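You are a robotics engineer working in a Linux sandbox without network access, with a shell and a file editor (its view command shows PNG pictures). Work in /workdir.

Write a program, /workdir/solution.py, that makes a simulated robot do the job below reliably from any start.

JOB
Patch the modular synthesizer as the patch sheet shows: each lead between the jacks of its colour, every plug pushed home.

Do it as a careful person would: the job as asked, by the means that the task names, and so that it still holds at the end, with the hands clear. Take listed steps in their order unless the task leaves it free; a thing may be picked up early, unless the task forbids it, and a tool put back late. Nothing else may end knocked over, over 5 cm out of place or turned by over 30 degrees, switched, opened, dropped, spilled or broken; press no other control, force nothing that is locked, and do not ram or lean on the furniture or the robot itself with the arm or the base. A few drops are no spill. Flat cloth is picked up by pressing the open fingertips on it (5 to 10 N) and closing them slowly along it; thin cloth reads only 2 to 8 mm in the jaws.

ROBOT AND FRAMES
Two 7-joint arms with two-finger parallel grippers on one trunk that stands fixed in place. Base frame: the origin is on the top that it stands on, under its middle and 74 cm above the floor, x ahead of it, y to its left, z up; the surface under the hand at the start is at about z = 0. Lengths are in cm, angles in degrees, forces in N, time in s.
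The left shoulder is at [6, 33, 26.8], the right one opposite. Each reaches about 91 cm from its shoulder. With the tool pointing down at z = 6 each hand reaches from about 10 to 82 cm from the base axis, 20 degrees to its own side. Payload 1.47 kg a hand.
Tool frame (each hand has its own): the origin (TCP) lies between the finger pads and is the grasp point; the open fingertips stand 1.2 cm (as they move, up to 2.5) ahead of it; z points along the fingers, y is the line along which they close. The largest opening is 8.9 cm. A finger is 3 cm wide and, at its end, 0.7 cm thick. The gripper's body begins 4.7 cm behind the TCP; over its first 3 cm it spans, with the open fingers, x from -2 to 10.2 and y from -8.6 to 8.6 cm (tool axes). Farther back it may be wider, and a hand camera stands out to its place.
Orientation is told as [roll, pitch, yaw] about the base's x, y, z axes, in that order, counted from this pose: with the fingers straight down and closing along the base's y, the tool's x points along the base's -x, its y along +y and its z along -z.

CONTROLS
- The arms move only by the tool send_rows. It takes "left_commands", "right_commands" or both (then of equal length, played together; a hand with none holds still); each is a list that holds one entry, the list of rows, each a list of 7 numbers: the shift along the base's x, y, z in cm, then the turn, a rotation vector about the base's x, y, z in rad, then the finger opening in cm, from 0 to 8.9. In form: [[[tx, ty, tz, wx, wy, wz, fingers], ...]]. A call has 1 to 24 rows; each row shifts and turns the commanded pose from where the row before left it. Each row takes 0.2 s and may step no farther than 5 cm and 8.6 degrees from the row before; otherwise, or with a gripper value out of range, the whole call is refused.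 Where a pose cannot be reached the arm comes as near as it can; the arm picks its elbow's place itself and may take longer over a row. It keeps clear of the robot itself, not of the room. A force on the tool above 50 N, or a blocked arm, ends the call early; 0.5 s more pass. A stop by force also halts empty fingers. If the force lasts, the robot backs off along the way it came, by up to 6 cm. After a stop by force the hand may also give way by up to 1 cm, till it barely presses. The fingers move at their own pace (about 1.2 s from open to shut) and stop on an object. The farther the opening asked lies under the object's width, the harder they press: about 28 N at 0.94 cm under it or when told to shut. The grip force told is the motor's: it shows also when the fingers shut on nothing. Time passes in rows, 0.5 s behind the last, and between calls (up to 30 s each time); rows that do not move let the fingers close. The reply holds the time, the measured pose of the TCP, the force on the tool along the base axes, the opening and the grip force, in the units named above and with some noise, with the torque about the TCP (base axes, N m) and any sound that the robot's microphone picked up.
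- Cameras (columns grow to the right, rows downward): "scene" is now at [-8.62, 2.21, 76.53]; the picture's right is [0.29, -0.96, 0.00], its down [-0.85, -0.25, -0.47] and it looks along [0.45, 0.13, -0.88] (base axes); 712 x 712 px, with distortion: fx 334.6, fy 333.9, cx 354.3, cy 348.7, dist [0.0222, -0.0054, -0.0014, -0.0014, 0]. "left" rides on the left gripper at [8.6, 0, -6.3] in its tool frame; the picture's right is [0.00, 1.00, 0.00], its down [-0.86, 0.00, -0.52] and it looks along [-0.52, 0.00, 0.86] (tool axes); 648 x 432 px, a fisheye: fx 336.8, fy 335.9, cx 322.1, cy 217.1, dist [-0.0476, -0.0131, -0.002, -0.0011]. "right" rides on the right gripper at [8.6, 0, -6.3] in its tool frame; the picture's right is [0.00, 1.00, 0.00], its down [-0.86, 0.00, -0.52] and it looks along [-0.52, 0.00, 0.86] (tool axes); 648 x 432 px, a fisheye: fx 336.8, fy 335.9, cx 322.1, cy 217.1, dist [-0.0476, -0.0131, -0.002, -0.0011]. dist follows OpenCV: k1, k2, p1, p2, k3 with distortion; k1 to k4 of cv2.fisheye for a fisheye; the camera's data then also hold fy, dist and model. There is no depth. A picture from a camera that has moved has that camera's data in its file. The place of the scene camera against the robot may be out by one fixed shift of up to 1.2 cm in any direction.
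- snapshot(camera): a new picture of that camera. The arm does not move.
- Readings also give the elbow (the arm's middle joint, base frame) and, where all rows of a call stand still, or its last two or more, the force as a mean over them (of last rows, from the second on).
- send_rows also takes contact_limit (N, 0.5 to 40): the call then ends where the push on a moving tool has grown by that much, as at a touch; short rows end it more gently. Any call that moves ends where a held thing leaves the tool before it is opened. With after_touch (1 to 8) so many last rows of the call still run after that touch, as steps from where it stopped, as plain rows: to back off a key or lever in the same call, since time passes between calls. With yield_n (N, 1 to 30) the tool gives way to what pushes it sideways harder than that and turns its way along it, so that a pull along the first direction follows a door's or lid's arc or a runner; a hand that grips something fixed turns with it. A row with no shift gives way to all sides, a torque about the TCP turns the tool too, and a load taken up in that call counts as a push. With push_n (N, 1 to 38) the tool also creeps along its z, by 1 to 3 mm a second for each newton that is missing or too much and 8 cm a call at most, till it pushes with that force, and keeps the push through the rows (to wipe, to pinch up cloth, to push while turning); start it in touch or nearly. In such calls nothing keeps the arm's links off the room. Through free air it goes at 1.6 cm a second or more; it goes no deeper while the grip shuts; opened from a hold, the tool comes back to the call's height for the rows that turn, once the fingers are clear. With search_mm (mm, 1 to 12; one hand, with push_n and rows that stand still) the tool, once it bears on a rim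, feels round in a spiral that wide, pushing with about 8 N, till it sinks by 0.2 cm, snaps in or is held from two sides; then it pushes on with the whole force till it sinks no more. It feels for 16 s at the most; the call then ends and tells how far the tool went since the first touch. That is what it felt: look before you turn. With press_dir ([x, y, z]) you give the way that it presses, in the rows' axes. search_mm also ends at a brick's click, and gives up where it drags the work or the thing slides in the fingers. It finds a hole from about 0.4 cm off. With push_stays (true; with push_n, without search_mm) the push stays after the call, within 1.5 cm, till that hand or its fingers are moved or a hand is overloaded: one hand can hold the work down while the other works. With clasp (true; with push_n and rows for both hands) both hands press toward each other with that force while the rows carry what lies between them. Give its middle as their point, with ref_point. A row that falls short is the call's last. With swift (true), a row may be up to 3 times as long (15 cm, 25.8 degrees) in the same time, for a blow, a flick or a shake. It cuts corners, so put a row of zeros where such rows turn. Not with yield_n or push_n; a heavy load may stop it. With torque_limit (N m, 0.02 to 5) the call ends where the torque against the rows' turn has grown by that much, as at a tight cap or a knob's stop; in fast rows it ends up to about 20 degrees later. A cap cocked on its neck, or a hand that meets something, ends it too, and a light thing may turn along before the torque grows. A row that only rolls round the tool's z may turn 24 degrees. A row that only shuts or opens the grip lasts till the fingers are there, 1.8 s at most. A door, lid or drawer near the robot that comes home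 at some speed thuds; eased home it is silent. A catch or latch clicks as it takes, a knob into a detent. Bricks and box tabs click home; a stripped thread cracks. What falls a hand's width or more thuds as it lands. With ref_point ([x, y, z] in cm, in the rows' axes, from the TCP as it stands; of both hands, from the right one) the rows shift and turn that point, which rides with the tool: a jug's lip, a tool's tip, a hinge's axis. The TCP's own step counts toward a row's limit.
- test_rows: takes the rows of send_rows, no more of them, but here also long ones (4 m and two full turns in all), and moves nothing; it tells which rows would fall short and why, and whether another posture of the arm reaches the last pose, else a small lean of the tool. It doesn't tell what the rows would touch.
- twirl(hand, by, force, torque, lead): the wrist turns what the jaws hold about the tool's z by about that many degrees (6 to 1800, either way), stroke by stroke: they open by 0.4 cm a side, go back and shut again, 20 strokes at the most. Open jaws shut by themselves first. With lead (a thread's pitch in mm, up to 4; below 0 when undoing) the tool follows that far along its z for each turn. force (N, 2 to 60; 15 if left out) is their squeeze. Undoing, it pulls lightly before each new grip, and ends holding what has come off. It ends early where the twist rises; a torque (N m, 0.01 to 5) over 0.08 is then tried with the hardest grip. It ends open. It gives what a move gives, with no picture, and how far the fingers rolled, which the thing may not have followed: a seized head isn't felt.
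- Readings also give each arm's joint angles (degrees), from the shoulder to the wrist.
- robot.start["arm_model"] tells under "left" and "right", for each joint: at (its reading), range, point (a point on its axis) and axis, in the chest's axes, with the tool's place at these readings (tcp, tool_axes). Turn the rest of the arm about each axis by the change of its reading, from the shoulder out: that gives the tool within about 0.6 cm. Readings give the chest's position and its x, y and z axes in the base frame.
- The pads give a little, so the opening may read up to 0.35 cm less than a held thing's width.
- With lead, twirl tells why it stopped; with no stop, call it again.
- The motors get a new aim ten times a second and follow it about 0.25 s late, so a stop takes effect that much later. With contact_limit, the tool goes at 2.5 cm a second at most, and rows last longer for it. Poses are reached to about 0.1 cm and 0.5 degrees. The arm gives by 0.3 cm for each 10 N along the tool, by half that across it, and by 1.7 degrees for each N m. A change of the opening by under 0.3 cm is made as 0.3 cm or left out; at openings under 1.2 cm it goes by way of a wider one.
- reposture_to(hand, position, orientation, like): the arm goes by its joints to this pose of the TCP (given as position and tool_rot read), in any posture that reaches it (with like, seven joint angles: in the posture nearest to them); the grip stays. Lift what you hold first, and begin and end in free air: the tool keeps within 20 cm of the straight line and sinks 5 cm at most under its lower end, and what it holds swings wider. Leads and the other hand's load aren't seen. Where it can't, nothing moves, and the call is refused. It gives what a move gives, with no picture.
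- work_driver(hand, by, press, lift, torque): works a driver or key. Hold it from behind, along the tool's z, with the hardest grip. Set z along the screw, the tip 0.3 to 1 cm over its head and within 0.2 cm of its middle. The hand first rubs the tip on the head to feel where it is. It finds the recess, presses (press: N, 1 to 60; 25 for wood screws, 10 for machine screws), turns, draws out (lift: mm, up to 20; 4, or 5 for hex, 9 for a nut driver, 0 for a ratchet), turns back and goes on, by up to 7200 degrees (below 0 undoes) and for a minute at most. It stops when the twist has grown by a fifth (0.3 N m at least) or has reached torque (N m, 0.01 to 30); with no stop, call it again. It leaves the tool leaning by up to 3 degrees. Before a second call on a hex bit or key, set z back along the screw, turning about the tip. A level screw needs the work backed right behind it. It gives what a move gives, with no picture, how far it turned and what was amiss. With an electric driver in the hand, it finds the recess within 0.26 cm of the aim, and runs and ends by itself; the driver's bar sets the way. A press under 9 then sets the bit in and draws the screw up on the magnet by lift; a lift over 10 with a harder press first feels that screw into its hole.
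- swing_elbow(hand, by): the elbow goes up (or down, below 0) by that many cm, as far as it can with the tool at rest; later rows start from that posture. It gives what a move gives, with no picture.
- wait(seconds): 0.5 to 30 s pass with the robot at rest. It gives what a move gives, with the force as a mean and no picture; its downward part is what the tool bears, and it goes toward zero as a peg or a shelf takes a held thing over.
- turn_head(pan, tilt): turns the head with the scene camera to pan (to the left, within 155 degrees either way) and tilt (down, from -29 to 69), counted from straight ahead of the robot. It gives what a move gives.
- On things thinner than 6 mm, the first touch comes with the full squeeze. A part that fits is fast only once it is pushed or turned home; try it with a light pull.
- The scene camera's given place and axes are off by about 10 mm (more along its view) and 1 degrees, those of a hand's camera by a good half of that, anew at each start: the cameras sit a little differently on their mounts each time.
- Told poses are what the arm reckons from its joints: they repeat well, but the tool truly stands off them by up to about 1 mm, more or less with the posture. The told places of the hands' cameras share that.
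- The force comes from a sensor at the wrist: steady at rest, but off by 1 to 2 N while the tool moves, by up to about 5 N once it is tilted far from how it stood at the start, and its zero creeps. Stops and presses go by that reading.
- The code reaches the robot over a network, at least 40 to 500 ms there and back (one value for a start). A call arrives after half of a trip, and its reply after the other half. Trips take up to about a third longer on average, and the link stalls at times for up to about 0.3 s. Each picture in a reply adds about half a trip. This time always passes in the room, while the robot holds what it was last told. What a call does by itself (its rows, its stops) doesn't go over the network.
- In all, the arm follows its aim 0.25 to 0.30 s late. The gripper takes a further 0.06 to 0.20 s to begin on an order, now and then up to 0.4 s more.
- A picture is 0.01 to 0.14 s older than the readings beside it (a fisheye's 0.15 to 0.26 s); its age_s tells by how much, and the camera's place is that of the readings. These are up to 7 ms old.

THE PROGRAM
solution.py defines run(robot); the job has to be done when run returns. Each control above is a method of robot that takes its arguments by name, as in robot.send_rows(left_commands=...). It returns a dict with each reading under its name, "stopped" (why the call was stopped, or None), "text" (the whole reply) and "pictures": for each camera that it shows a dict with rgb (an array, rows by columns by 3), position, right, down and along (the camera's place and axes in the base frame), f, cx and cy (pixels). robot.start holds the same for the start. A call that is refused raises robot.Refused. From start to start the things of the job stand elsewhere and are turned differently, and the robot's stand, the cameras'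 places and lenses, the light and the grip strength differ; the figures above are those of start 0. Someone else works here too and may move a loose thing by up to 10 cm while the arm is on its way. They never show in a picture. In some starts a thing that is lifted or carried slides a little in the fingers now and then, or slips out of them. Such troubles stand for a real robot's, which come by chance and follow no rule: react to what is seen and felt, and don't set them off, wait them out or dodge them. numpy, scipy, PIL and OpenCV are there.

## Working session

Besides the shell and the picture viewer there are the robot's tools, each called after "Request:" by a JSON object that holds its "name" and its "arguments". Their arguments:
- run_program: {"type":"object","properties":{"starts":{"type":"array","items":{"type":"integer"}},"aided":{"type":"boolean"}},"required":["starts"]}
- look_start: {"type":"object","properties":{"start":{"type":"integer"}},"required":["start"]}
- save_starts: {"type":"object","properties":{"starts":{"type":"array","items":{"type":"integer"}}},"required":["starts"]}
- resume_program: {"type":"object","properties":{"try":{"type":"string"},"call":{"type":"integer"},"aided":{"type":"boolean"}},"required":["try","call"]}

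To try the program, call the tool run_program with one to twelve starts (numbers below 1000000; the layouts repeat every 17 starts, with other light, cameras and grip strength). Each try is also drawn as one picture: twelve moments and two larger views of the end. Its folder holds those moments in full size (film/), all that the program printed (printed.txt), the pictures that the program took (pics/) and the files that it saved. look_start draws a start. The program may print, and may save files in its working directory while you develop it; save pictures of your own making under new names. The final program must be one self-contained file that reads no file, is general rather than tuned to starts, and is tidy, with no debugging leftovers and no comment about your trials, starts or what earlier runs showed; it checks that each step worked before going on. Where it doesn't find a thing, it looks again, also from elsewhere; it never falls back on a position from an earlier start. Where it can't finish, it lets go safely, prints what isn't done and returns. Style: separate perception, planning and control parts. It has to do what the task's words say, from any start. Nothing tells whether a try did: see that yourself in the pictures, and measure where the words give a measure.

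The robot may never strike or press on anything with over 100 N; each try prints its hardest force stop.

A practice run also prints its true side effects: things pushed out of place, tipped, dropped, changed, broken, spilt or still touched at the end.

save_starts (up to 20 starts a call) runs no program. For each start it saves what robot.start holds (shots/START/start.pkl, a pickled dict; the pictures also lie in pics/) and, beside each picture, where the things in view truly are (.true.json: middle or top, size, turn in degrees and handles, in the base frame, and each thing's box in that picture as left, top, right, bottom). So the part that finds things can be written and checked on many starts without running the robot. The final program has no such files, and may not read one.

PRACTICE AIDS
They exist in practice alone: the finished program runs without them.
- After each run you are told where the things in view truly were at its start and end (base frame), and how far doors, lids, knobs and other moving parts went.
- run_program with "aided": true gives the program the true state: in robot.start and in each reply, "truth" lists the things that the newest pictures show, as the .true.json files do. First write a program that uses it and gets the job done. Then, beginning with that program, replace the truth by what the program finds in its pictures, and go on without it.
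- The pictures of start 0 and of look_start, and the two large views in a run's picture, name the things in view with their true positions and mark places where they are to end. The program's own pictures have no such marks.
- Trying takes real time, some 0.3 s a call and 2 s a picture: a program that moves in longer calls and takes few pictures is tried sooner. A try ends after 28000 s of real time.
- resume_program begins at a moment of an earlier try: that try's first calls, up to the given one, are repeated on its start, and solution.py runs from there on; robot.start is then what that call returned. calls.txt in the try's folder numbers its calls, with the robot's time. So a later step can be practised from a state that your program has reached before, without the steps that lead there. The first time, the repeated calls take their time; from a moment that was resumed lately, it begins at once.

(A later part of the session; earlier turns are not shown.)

```bash
cd /workdir; cat src/c_plan.py
```

```text
# =============================================================================
# Planning
# =============================================================================

class ArmModel:
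    """An arm's kinematics, and the joint motion that follows a row of poses."""

    # For each ball on the arm, from the wrist to the stand: its link, how far along that it is, and its radius.
    LINK_BALLS = (np.repeat(np.arange(4), (6, 3, 5, 7)), np.concatenate([np.linspace(0, 1, n) for n in (6, 3, 5, 7)]),
                  np.repeat([6.5, 7.0, 7.5, 6.3], (6, 3, 5, 7)))

    def __init__(self, start, hand):
        model = start["arm_model"][hand]
        chest, axes = np.array(start["chest position"]), np.array(start["chest axes"])
        self.side = SIDE[hand]
        self.zero, self.limits = np.array(model["at"]), np.array(model["range"])
        self.points = np.array(model["point"]) @ axes + chest
        self.axes = np.array([unit(axis) for axis in np.array(model["axis"]) @ axes])
        self.tcp = np.array(model["tcp"]) @ axes + chest
        self.tool = Rotation.from_matrix((np.array(model["tool_axes"]) @ axes).T).as_matrix()

    def forward(self, joints):
        """The tool's place and axes, and a point and the axis of each joint."""
        turns = Rotation.from_rotvec(self.axes * np.radians(joints - self.zero)[:, None]).as_matrix()
        spin, shift = np.eye(3), np.zeros(3)
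        points, axes = np.zeros((7, 3)), np.zeros((7, 3))
        for i in range(7):
            points[i], axes[i] = spin @ self.points[i] + shift, spin @ self.axes[i]
            spin = spin @ turns[i]
            shift = points[i] - spin @ self.points[i]
        return spin @ self.tcp + shift, spin @ self.tool, points, axes

    def reach(self, pose, joints, locked=(), steps=12):
        """The nearest joint angles that give the pose, or None."""
        goal = tool_axes(pose)
        low, high = self.limits[:, 0] + 1.0, self.limits[:, 1] - 1.0
        for _ in range(steps):
            place, tool, points, axes = self.forward(joints)
            off = goal @ tool.T
            twist = 0.5 * np.array([off[2, 1] - off[1, 2], off[0, 2] - off[2, 0], off[1, 0] - off[0, 1]])
            error = np.r_[pose[:3] - place, 20.0 * twist]
            if np.linalg.norm(error) < 0.1:
                return joints
            jacobian = np.r_[np.cross(axes, place - points).T, 20.0 * axes.T]
            jacobian[:, list(locked)] = 0.0
            for _ in range(2):
                step = jacobian.T @ np.linalg.solve(jacobian @ jacobian.T + np.eye(6), error)
                jacobian[:, ((joints <= low) & (step < 0)) | ((joints >= high) & (step > 0))] = 0.0
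            step *= min(1.0, 0.25 / (np.abs(step).max() + 1e-9))
            joints = np.clip(joints + np.degrees(step), low, high)
        return None

    def balls(self, joints, shape):
        """Balls (x, y, z, radius) that cover the hand, the forearm, the rest of the arm and the motors beside that."""
        place, tool, points, axes = self.forward(joints)
        shoulder, elbow, wrist = points[1], points[3], points[5]
        bend = wrist + 0.65 * axes[4] * ((elbow - wrist) @ axes[4])
        corners = np.array([wrist, bend, elbow, shoulder, shoulder * [1.0, 1.0, 0.0]])
        link, share, radius = self.LINK_BALLS
        arm = np.column_stack([corners[link] + share[:, None] * (corners[link + 1] - corners[link]), radius])
        motors = arm[link == 2] - 6.0 * self.side * np.c_[np.linspace(axes[3], axes[1], 5), np.zeros(5)]
        return np.column_stack([shape[:, :3] @ tool.T + place, shape[:, 3]]), arm[link < 2], arm[link >= 2], motors


def hand_balls(opening, held=None):
    """Balls (x, y, z, radius) in the tool frame that cover a hand and its plug, whose tail is the last."""
    half, knuckle = opening / 2, 4.5 + 0.31 * opening
    one_side = [(x, half + 0.35, z, 0.35) for x in (-1.15, 0.0, 1.15) for z in (2.08, 1.2)]
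    one_side += [(x, half + 0.65, z, 0.7) for x in (-0.85, 0.85) for z in (0.2, -1.0)]
    one_side += [(0.0, half + 1.0, -2.3, 1.6), (0.0, (half + 1.0 + knuckle) / 2, -3.4, 1.6),
                 (0.0, knuckle, -4.4, 1.7), (0.0, 3.0, -6.9, 2.5), (0.0, 2.1, -10.0, 3.3),
                 (-4.3, 0.6, -9.8, 1.9), (-4.3, 0.6, -11.0, 1.9)]
    one_side += [(x, 1.25, z, 0.4) for x, z in ((9.75, -5.7), (10.9, -7.75), (7.7, -7.05), (8.85, -9.0))]
    balls = one_side + [(x, -y, z, r) for x, y, z, r in one_side]
    balls += [(0.0, 0.0, -6.9, 2.5), (9.3, 0.0, -7.4, 1.7), (6.8, 0.0, -9.0, 1.6), (4.5, 0.0, -9.8, 1.6),
              (0.0, 0.0, -14.0, 4.3), (0.0, 0.0, -18.0, 4.6), (0.0, -5.3, -17.0, 1.8),
              (0.0, 0.0, -22.0, 5.0), (0.0, 0.0, -26.0, 5.3)]
    if held is not None:
        balls += [(*held.behind(-0.9), 0.5), (*held.behind(0.4), 0.6), (*held.behind(BARREL + TAIL), 0.3)]
    return np.array(balls)


class Room:
    """What the arms have to keep clear of, as boxes."""

    def __init__(self):
        self.boxes = {}
        self.put("table", [40.0, 0.0, -10.0], np.eye(3), [100.0, 200.0, 10.0])
        self.put("mast", [-2.0, 0.0, 35.0], np.eye(3), [6.0, 5.0, 35.0])
        self.put("head", [-5.0, 1.0, 76.0], np.eye(3), [9.0, 9.0, 8.0])

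    def put(self, name, middle, axes, half):
        self.boxes[name] = (np.asarray(middle, float), axes, np.asarray(half, float))

    @contextlib.contextmanager
    def having(self, name, *box):
        self.put(name, *box)
        try:
            yield
        finally:
            del self.boxes[name]

    def put_synth(self, panel, filled):
        axes = turn(panel.yaw)
        self.boxes = {name: box for name, box in self.boxes.items() if name not in JACKS}
        self.put("case", panel.point(2.6, 0.0, -PANEL_HEIGHT / 2), axes, [7.1, 18.0, PANEL_HEIGHT / 2])
        for column in range(6):
            self.put(f"knob {column}", panel.knob(column), axes, [1.1, 1.1, KNOB_HEIGHT + 0.3])
        for jack in filled:
            self.put(jack, panel.jack(jack), axes, [BARREL_R, BARREL_R, BARREL + TAIL + 0.5])

    def put_sheet(self, sheet):
        width, height = SHEET_SIZE
        axes = np.c_[sheet.back, sheet.right, sheet.up]
        self.put("sheet", sheet.point(0.0, height / 2) + 4.0 * sheet.back, axes, [5.0, width / 2 + 1, height / 2 + 1])
        self.put("wall", sheet.foot + 40.0 * heading(0.0), np.eye(3), [20.0, 200.0, 150.0])

    def clearance(self, balls, without=()):
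        middles, axes, halves = (np.array(part) for part in
                                 zip(*(box for name, box in self.boxes.items() if name not in without)))
        beyond = np.abs((balls[None, :, :3] - middles[:, None]) @ axes) - halves[:, None]
        distance = np.linalg.norm(np.maximum(beyond, 0.0), axis=2) + np.minimum(beyond.max(axis=2), 0.0)
        return distance.min(axis=0) - balls[:, 3]


def sampled(starts, ways, speed=4.0):
    """Poses, one a row, that lead each hand through its waypoints in step with the other."""
    poses = {hand: [starts[hand]] for hand in ways}
    legs = len(next(iter(ways.values())))
    for leg in range(legs):
        moves = {hand: ways[hand][leg] - poses[hand][-1] for hand in ways}
        rows = max(max(np.linalg.norm(m[:3]) / speed, np.linalg.norm(m[3:]) / 8.2) for m in moves.values())
        steps = np.ones(max(1, int(np.ceil(rows))))
        if rows > 2.5:
            steps = np.r_[[0.3, 0.7] if leg == 0 else [1.0], steps[2:], [0.7, 0.3] if leg == legs - 1 else [1.0]]
        for hand in ways:
            poses[hand] += list(poses[hand][-1] + np.outer(np.cumsum(steps) / steps.sum(), moves[hand]))
    return poses


def calmed(poses):
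    """The poses averaged over the time of one swing of a hanging lead, so that it is left without any."""
    padded = np.pad(poses, ((4, 4), (0, 0)), "edge")
    return list(np.mean([padded[k:len(padded) - 4 + k] for k in range(5)], axis=0))


def gaps(balls, others):
    return (cdist(balls[:, :3], others[:, :3]) - others[:, 3]).min(axis=1) - balls[:, 3]


class HandState:
    def __init__(self, pose, joints, opening, held):
        self.pose, self.joints, self.opening, self.held = pose, joints, opening, held
        self.shape = hand_balls(max(opening, 2 * BARREL_R), held)


def changed(state, hand, **changes):
    now = {name: getattr(state[hand], name) for name in ("pose", "joints", "opening", "held")}
    return {**state, hand: HandState(**{**now, **changes})}


class Planner:
    """Tries motions out on the arms' models. A state maps each hand to a HandState."""

    SPAN = 23.0  # how far apart the tails of a lead's plugs may be with slack in its cable

    def __init__(self, start):
        self.models = {hand: ArmModel(start, hand) for hand in HANDS}
        self.room = Room()
        self.anchor = None  # the tail of the plug that is home, while the lead's other plug is not

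    def clearances(self, state, joints, moving, without=()):
        parts = {hand: self.models[hand].balls(joints[hand], state[hand].shape) for hand in HANDS}
        found = []
        for hand in moving:
            tool, forearm, rest, motors = parts[hand]
            outer, other = np.r_[tool, forearm], np.vstack(parts[OTHER[hand]])
            found += [self.room.clearance(outer, without), gaps(tool, rest), gaps(np.r_[outer, motors], other) - 1.0]
        tails = [parts[hand][0][-1, :3] for hand in HANDS if state[hand].held] + [self.anchor]
        if len(tails) > 1 and tails[1] is not None:
            found.append([self.SPAN - np.linalg.norm(tails[0] - tails[1])])
        return np.concatenate(found)

    def fits(self, hand_state, pose, without=()):
        """Whether the hand itself has room at a pose."""
        balls = np.c_[hand_state.shape[:, :3] @ tool_axes(pose).T + pose[:3], hand_state.shape[:, 3]]
        return self.room.clearance(balls, without).min() >= 0.0

    def trial(self, state, ways, margin=0.0, without=()):
        """The state after the ways, or None if they are not free. What is tight at first may stay as tight."""
        poses = sampled({hand: state[hand].pose for hand in ways}, ways, 3.0)
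        joints = {hand: state[hand].joints for hand in HANDS}
        needed = np.minimum(self.clearances(state, joints, ways, without) - 0.3, margin)
        for row in range(1, len(next(iter(poses.values())))):
            for hand in ways:
                joints[hand] = self.models[hand].reach(poses[hand][row], joints[hand])
                if joints[hand] is None:
                    return None
            if np.any(self.clearances(state, joints, ways, without) < needed):
                return None
        for hand in ways:
            state = changed(state, hand, pose=ways[hand][-1], joints=joints[hand])
        return state

    def upright(self, hand, pose, locked=(2,)):
        """Joint angles for a pose with the elbow over the line from shoulder to wrist, or None."""
        model = self.models[hand]
        out = bearing(pose[:3] - 24.0 * tool_axes(pose)[:, 2] - model.points[0])
        guess = [-SIDE[hand] * out, 0.0, 0.0, 100.0, 0.0, 70.0, -SIDE[hand] * wrapped(out - pose[3] - 180.0)]
        return model.reach(pose, np.clip(guess, *model.limits.T), locked, steps=40)

    def promising(self, state, goals):
        """Whether the hands could be at the goals at all."""
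        if not all(self.fits(state[hand], goal) for hand, goal in goals.items()):
            return False
        joints = {hand: self.upright(hand, goals[hand], ()) if hand in goals else state[hand].joints for hand in HANDS}
        return all(each is not None for each in joints.values()) and self.clearances(state, joints, goals).min() > -3.0

    def swing(self, state, hand, pose):
        """The state with the arm upright at a pose, if it can turn its joints straight there."""
        goal = self.upright(hand, pose)
        if goal is None:
            return None
        joints = {each: state[each].joints for each in HANDS}
        for joints[hand] in np.linspace(joints[hand], goal, 20)[1:]:
            if self.clearances(state, joints, [hand]).min() < 3.0:
                return None
        return changed(state, hand, pose=pose, joints=goal)

    def elbow_rise(self, state, hand):
        """How far the elbow has room to go up with the hand at rest."""
        joints = {each: state[each].joints for each in HANDS}
        needed = np.minimum(self.clearances(state, joints, [hand]) - 0.3, 1.5)
        joints[hand] = self.upright(hand, state[hand].pose)
        if joints[hand] is None or np.any(self.clearances(state, joints, [hand]) < needed):
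            return 0.0
        now, raised = (self.models[hand].forward(each)[2][3, 2] for each in (state[hand].joints, joints[hand]))
        return raised - now

    def wound(self, state, hand, goal):
        """The goal, with its yaw counted the way round that the wrist can turn."""
        base, now = self.models[hand].points[0], state[hand]
        swing = wrapped(bearing(goal[:3] - base) - bearing(now.pose[:3] - base))
        options = wrapped(goal[3] - now.pose[3]) + np.array([0.0, -360.0, 360.0])
        wrist = now.joints[6] + SIDE[hand] * (options - swing)
        return np.r_[goal[:3], now.pose[3] + options[np.abs(wrist).argmin()], goal[4]]

    def routes(self, state, goals):
        """Ways to the goals, the simplest first."""
        starts = {hand: state[hand].pose for hand in goals}

        def over(hand, rise):
            height = max(starts[hand][2], goals[hand][2]) + rise
            return [np.r_[pose[:2], height, pose[3:]] for pose in (starts[hand], goals[hand])] + [goals[hand]]

        yield {hand: [goals[hand]] for hand in goals}
        for rise in (0.0, 6.0, 14.0):
            yield {hand: over(hand, rise) for hand in goals}
        for ahead, aside in ((8.0, 0.0), (0.0, 8.0), (0.0, 22.0)):
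            yield {hand: [shifted((starts[hand] + goals[hand]) / 2, [ahead, SIDE[hand] * aside, 4.0]), goals[hand]]
                   for hand in goals}
        if len(goals) == 2:
            for rise, first in itertools.product((0.0, 12.0), HANDS):
                second = OTHER[first]
                yield {first: over(first, rise) + [goals[first]] * 3, second: [starts[second]] * 3 + over(second, rise)}

    def route(self, state, goals, then=lambda after: True):
        """A free way to the goals after which `then` holds, and the state after it; or None."""
        if not self.promising(state, goals):
            return None
        goals = {hand: self.wound(state, hand, goal) for hand, goal in goals.items()}
        for margin in (1.5, 0.2):
            for ways in self.routes(state, goals):
                after = self.trial(state, ways, margin)
                if after:
                    return (ways, after) if then(after) else None
        return None

    def approach(self, state, hand, pose, then=lambda after: True):
        """As route, for an empty hand that may first swing to a pose higher up: (that pose or None, ways)."""
        found = self.route(state, {hand: pose}, then)
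        if found:
            return None, found[0]
        high = backed(np.r_[pose[:2], max(pose[2] + 6.0, 24.0), pose[3], pose[4] / 2], 8.0)
        swung = self.swing(state, hand, high)
        found = swung and self.route(swung, {hand: pose}, then)
        return (high, found[0]) if found else None


# ---- Grips and poses --------------------------------------------------------

STAGE_HEIGHT, PICK_HEIGHT, HANG_HEIGHT, HANG_DROP = 7.0, 5.0, 46.5, 30.8
PICK_OPENING, TAKE_OPENING, RELEASE_OPENING = 2.5, 3.2, 2.2
CABLE_OPENING, CABLE_GRIP = 2.4, np.array([0.0, 0.0, 1.3])
ROCK, STAND_GAP = 5.0, 8.3
TAKE_LEANS = np.array([55.0, 40.0, 70.0, 25.0, 85.0])
LEANS = (15.0, 30.0, 0.0, 45.0, -15.0, 60.0, -30.0, 80.0, -50.0, 100.0, 125.0, 150.0)


def slanted(slant):
    cos, sin, _ = heading(slant)
    return np.array([sin, 0.0, cos])


def standoff(grip):
    """How far the barrel's front stands ahead of the fingers."""
    return min((grip.front - corner) @ grip.way for corner in (HEEL, TOE))


def is_usable(grip):
    """Whether a plug that is held so can be plugged in."""
    return (15.0 < grip.slant < 42.0 and 0.0 < standoff(grip) < 1.7
            and (grip.front - HEEL) @ slanted(grip.slant + 90.0) > 0.2)


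def upright_grip(slant=32.0):
    """The grip on a plug that hangs or stands, with its cable clear of the gripper's body."""
    way, start = slanted(slant), np.array([-0.2, 0.0, TOE[2]])
    return Plug(start + way * ((TOE - start) @ way + 0.6), way)


def lying_grip(slant):
    """The grip on a lying plug when the lower corner of the fingertips is just off the ground."""
    corner, up = (HEEL, slanted(slant + 90.0)) if slant > 0 else (TOE, slanted(slant - 90.0))
    return Plug(corner + np.interp(abs(slant), (30.0, 90.0), (2.1, 2.8)) * slanted(slant) + 0.43 * up, slanted(slant))


def lean_along(plug, yaw):
    return np.degrees(np.arctan2(-plug.way @ heading(yaw), -plug.way[2]))


def grasp_pose(plug, grip, yaw):
    """The pose at a yaw in which a plug lies in the fingers as the grip tells."""
    return pose_with(grip.front, plug.squeezed(heading(yaw + 90.0)).front, yaw, lean_along(plug, yaw) - grip.slant)


def pick_pose(plug, grip):
    return grasp_pose(plug, grip, bearing(-plug.way * np.sign(grip.slant)))


def over_jack(grip, place, height, lean):
    """The pose with the held plug upright, its tip so high over a place, and the hand leaning that way."""
    return pose_with(grip.tip, place + height * UP, 180.0 + lean, -grip.slant)


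def backed(pose, distance):
    return shifted(pose, -distance * tool_axes(pose)[:, 2])


def viewing(mount, target, yaw, pitch, distance):
    """The pose in which a hand camera sees the target a little above its picture's middle."""
    return pose_with(mount.place + distance * unit(mount.axes[2] - 0.15 * mount.axes[1]), target, yaw, pitch)


def waiting(hand, panel):
    """Where an empty hand is out of the other's way, and ready to take a hanging plug."""
    return np.array([34.0, panel.middle[1] + (12.0 if hand == "left" else -55.0), 32.0, 180.0 + 45.0 * SIDE[hand], -15.0])


def viewpoints(plug, yaw):
    """Two poses from which a hanging plug shows before it is taken at this yaw."""
    pose, back, aside = grasp_pose(Plug(plug.front, -UP), upright_grip(), yaw), -heading(yaw), heading(yaw + 90.0)
    return [shifted(pose, 7.0 * back + 5.0 * aside + 6.0 * UP), shifted(pose, 5.0 * back - 5.0 * aside + 5.0 * UP)]


def search_offsets(yaw):
    """Places round a jack to try the pin at, reaching farthest where the grip is known least."""
    cells = [(0.2 * (along + 0.5 * (across % 2)), 0.17 * across) for along in range(-3, 4) for across in range(-1, 2)]
    cells.sort(key=lambda cell: np.hypot(cell[0], 2.2 * cell[1]))
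    return [along * heading(yaw) + across * heading(yaw + 90.0) for along, across in cells[:13]]


# ---- Plans for the steps of the job -----------------------------------------

def chosen(plans, failures):
    """One of the plans, another one after each failure; None if there is none."""
    plans = list(itertools.islice(plans, failures + 1))
    return plans[failures % len(plans)] if plans else None


def lead_order(patch):
    """The colours so ordered that no plug stands behind a jack, where the hand is, when that is filled."""
    def blocked(order):
        turn_of = {jack: place for place, colour in enumerate(order) for jack in patch[colour]}
        return sum(turn_of[column, 0] < turn_of.get((column, 1), -1) for column, row in turn_of if row == 0)

    return min(itertools.permutations(sorted(patch)), key=blocked)


def pick_plans(planner, state, plugs, panel):
    """Ways to pick up one of the plugs, those with a usable grip first: (hand, plug, grip, approach)."""
    for slant, plug in itertools.product((30.0, 36.0, 40.0, 60.0, 90.0, -90.0), plugs):
        grip = lying_grip(slant)
        for hand in sorted(HANDS, key=lambda hand: SIDE[hand] * (panel.middle[1] - plug.front[1])):
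            ready, pose = changed(state, hand, opening=PICK_OPENING), pick_pose(plug, grip)
            approach = planner.fits(ready[hand], pose) and planner.approach(
                ready, hand, shifted(pose, PICK_HEIGHT * UP),
                lambda after: planner.trial(after, {hand: [shifted(after[hand].pose, -PICK_HEIGHT * UP)]}))
            if approach:
                yield hand, plug, grip, approach
                break


def hang_plans(planner, state, holder, panel):
    """Ways to lift a lead clear and hold it up beside the synthesizer: (ways, state after them)."""
    now = state[holder].pose
    for (ahead, aside), yaw in itertools.product(((33.0, 33.0), (38.0, 30.0), (29.0, 36.0)), (160.0, 210.0, 120.0, 185.0)):
        goal = planner.wound(state, holder, np.array([ahead, panel.middle[1] - aside, HANG_HEIGHT, yaw, 0.0]))
        if not planner.promising(state, {holder: goal}):
            continue
        for lifted_at, turned in itertools.product((30.0, 37.0), (0.5, 0.8, 0.2)):
            lifted = np.r_[max(now[0], lifted_at), now[1], HANG_HEIGHT, now[3] + turned * (goal[3] - now[3]), 0.0]
            after = planner.trial(state, {holder: [lifted, goal]}, 1.0)
            if after:
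                yield {holder: [lifted, goal]}, after
                break


def free_plug(pose, grip):
    """The plug that should hang from a hand at this pose."""
    return Plug(pose[:3] + 4.0 * np.sign(grip.slant) * heading(pose[3]) - HANG_DROP * UP, -UP)


def hanging_cable(room, plug):
    return room.having("cable", plug.behind(BARREL) + 10.0 * UP, np.eye(3), [0.8, 0.8, 14.0])


def reach_for(planner, state, taker, plug, yaw):
    """The opening for taking a hanging plug at a yaw and the way to it, with the hand under its cable; or None."""
    lean = lean_along(plug, yaw)
    grip = upright_grip(np.clip(33.0 + lean, 33.0, 39.0))
    opening = TAKE_OPENING + 3.5 * abs(plug.way @ heading(yaw + 90.0))
    step = 4.5 * heading(yaw)
    found = lean < 12.0 and planner.route(
        changed(state, taker, opening=opening), {taker: shifted(grasp_pose(plug, grip, yaw), -step)},
        lambda after: planner.trial(after, {taker: [shifted(after[taker].pose, step)]}, 0.5, ["cable"]))
    return (opening, found[0][taker] + [shifted(found[1][taker].pose, step)]) if found else None


def sighting_plan(planner, state, taker, plug):
    """The yaw at which a hanging plug can be seen and then taken, and the approach to the first look; or None."""
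    state = changed(state, taker, opening=TAKE_OPENING)
    with hanging_cable(planner.room, plug):
        for yaw in 180.0 + SIDE[taker] * TAKE_LEANS:
            first, second = viewpoints(plug, yaw)
            approach = planner.approach(state, taker, first, lambda seeing: planner.route(
                seeing, {taker: second}, lambda after: reach_for(planner, after, taker, plug, yaw)))
            if approach:
                return yaw, approach
    return None


def take_plan(planner, state, taker, plug, yaw):
    """As reach_for, at the nearest yaw that suits how the plug hangs."""
    with hanging_cable(planner.room, plug):
        yaws = sorted(180.0 + SIDE[taker] * TAKE_LEANS, key=lambda other: abs(other - yaw))
        return next(filter(None, (reach_for(planner, state, taker, plug, other) for other in yaws)), None)


def insertion_plans(planner, state, hand, place):
    """Ways that bring the held plug over a jack, and the lead's other plug along if that is held too."""
    grip, partner = state[hand].held, OTHER[hand]
    depth = STAGE_HEIGHT + PIN - max(0.0, 0.5 - standoff(grip))

    def goes_home(after):
        home = shifted(after[hand].pose, -depth * UP)
        return planner.trial(changed(after, hand, held=None, opening=RELEASE_OPENING), {hand: [home, backed(home, 5.0)]})

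    released = changed(state, hand, held=None, opening=RELEASE_OPENING)[hand]
    for lean in LEANS:
        goals = [{hand: over_jack(grip, place, STAGE_HEIGHT, SIDE[hand] * lean)}]
        rocked = pose_with(grip.tip, place + (STAGE_HEIGHT - depth + 0.4) * UP, goals[0][hand][3], -grip.slant - ROCK)
        if not (planner.fits(released, shifted(goals[0][hand], -depth * UP)) and planner.fits(released, rocked)):
            continue
        if state[partner].held:
            goals = [{**goals[0], partner: over_jack(state[partner].held, place + 17.0 * heading(SIDE[partner] * way),
                                                     10.0, SIDE[partner] * outward)}
                     for way, outward in ((90.0, 30.0), (90.0, 50.0), (110.0, 65.0), (70.0, 15.0))]
        found = next(filter(None, (planner.route(state, each, goes_home) for each in goals)), None)
        if found:
            yield found[0]


def unplug_plan(planner, state, hand, jack, place):
    """The pose in which to grip a plug that is home, and the approach to it; or None."""
    state = changed(state, hand, opening=RELEASE_OPENING)
    for lean in LEANS:
        pose = grasp_pose(Plug(place, -UP), upright_grip(), 180.0 + SIDE[hand] * lean)
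        approach = planner.fits(state[hand], pose, [jack]) and planner.approach(
            state, hand, backed(pose, 7.0),
            lambda after: planner.trial(after, {hand: [backed(after[hand].pose, -7.0)]}, without=[jack]))
        if approach:
            return pose, approach
    return None


def stand_gap(planner, cable):
    """How near a cable comes to the axis of an arm's stand."""
    return cdist(cable[:, :2], [model.points[0, :2] for model in planner.models.values()]).min()


def drawing_arc(cable, station, panel):
    """Places that take a point of a cable over the line between its tails and behind it, with some slack left."""
    span, along = np.linalg.norm(cable[-1] - cable[0]), unit(cable[-1] - cable[0])
    near, far = station - 4.0, CABLE - station - 4.0
    aside = max(0.0, (span ** 2 + near ** 2 - far ** 2) / (2 * span))
    back = np.cross(UP, along) * np.sign(np.cross(UP, along) @ heading(panel.yaw))
    return [cable[0] + aside * along + np.sqrt(max(near ** 2 - aside ** 2, 0.0)) * (cos * back + sin * UP)
            for cos, sin, _ in map(heading, (110.0, 70.0, 30.0))]


def drawing_plans(planner, state, cable, others, panel):
    """Ways to draw a cable back from the arm's stand: (hand, way to it, poses from the grip on)."""
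    for crowd, station, cable, pitch, hand in itertools.product(
            ((0,), (1, 2, 3)), range(13, 6, -1), (cable, cable[::-1]), (-25.0, -10.0, -40.0), HANDS):
        place, way = cable[station], unit(cable[station + 2] - cable[station - 2])
        ready, pose = changed(state, hand, opening=CABLE_OPENING), pose_with(CABLE_GRIP, place, bearing(way), pitch)
        swept = np.abs((others - pose[:3]) @ tool_axes(pose) - [0.0, 0.0, -1.0]) < [1.7, CABLE_OPENING / 2 + 0.4, 3.6]
        if abs(way[2]) > 0.75 or swept.all(axis=1).sum() not in crowd:
            continue
        swing = wrapped(bearing(cable[-1] - cable[0]) - pose[3])
        arc = list(zip([place, *drawing_arc(cable, station, panel)], (0.0, 0.4, 0.7, 1.0)))

        def pull(yaw):
            return [pose_with(CABLE_GRIP, point, yaw + swing * share, pitch) for point, share in arc]

        found = planner.route(ready, {hand: backed(pose, 7.0)},
                              lambda after: planner.trial(after, {hand: pull(after[hand].pose[3])}))
        if found:
            yield hand, found[0][hand], pull(found[1][hand].pose[3])
```

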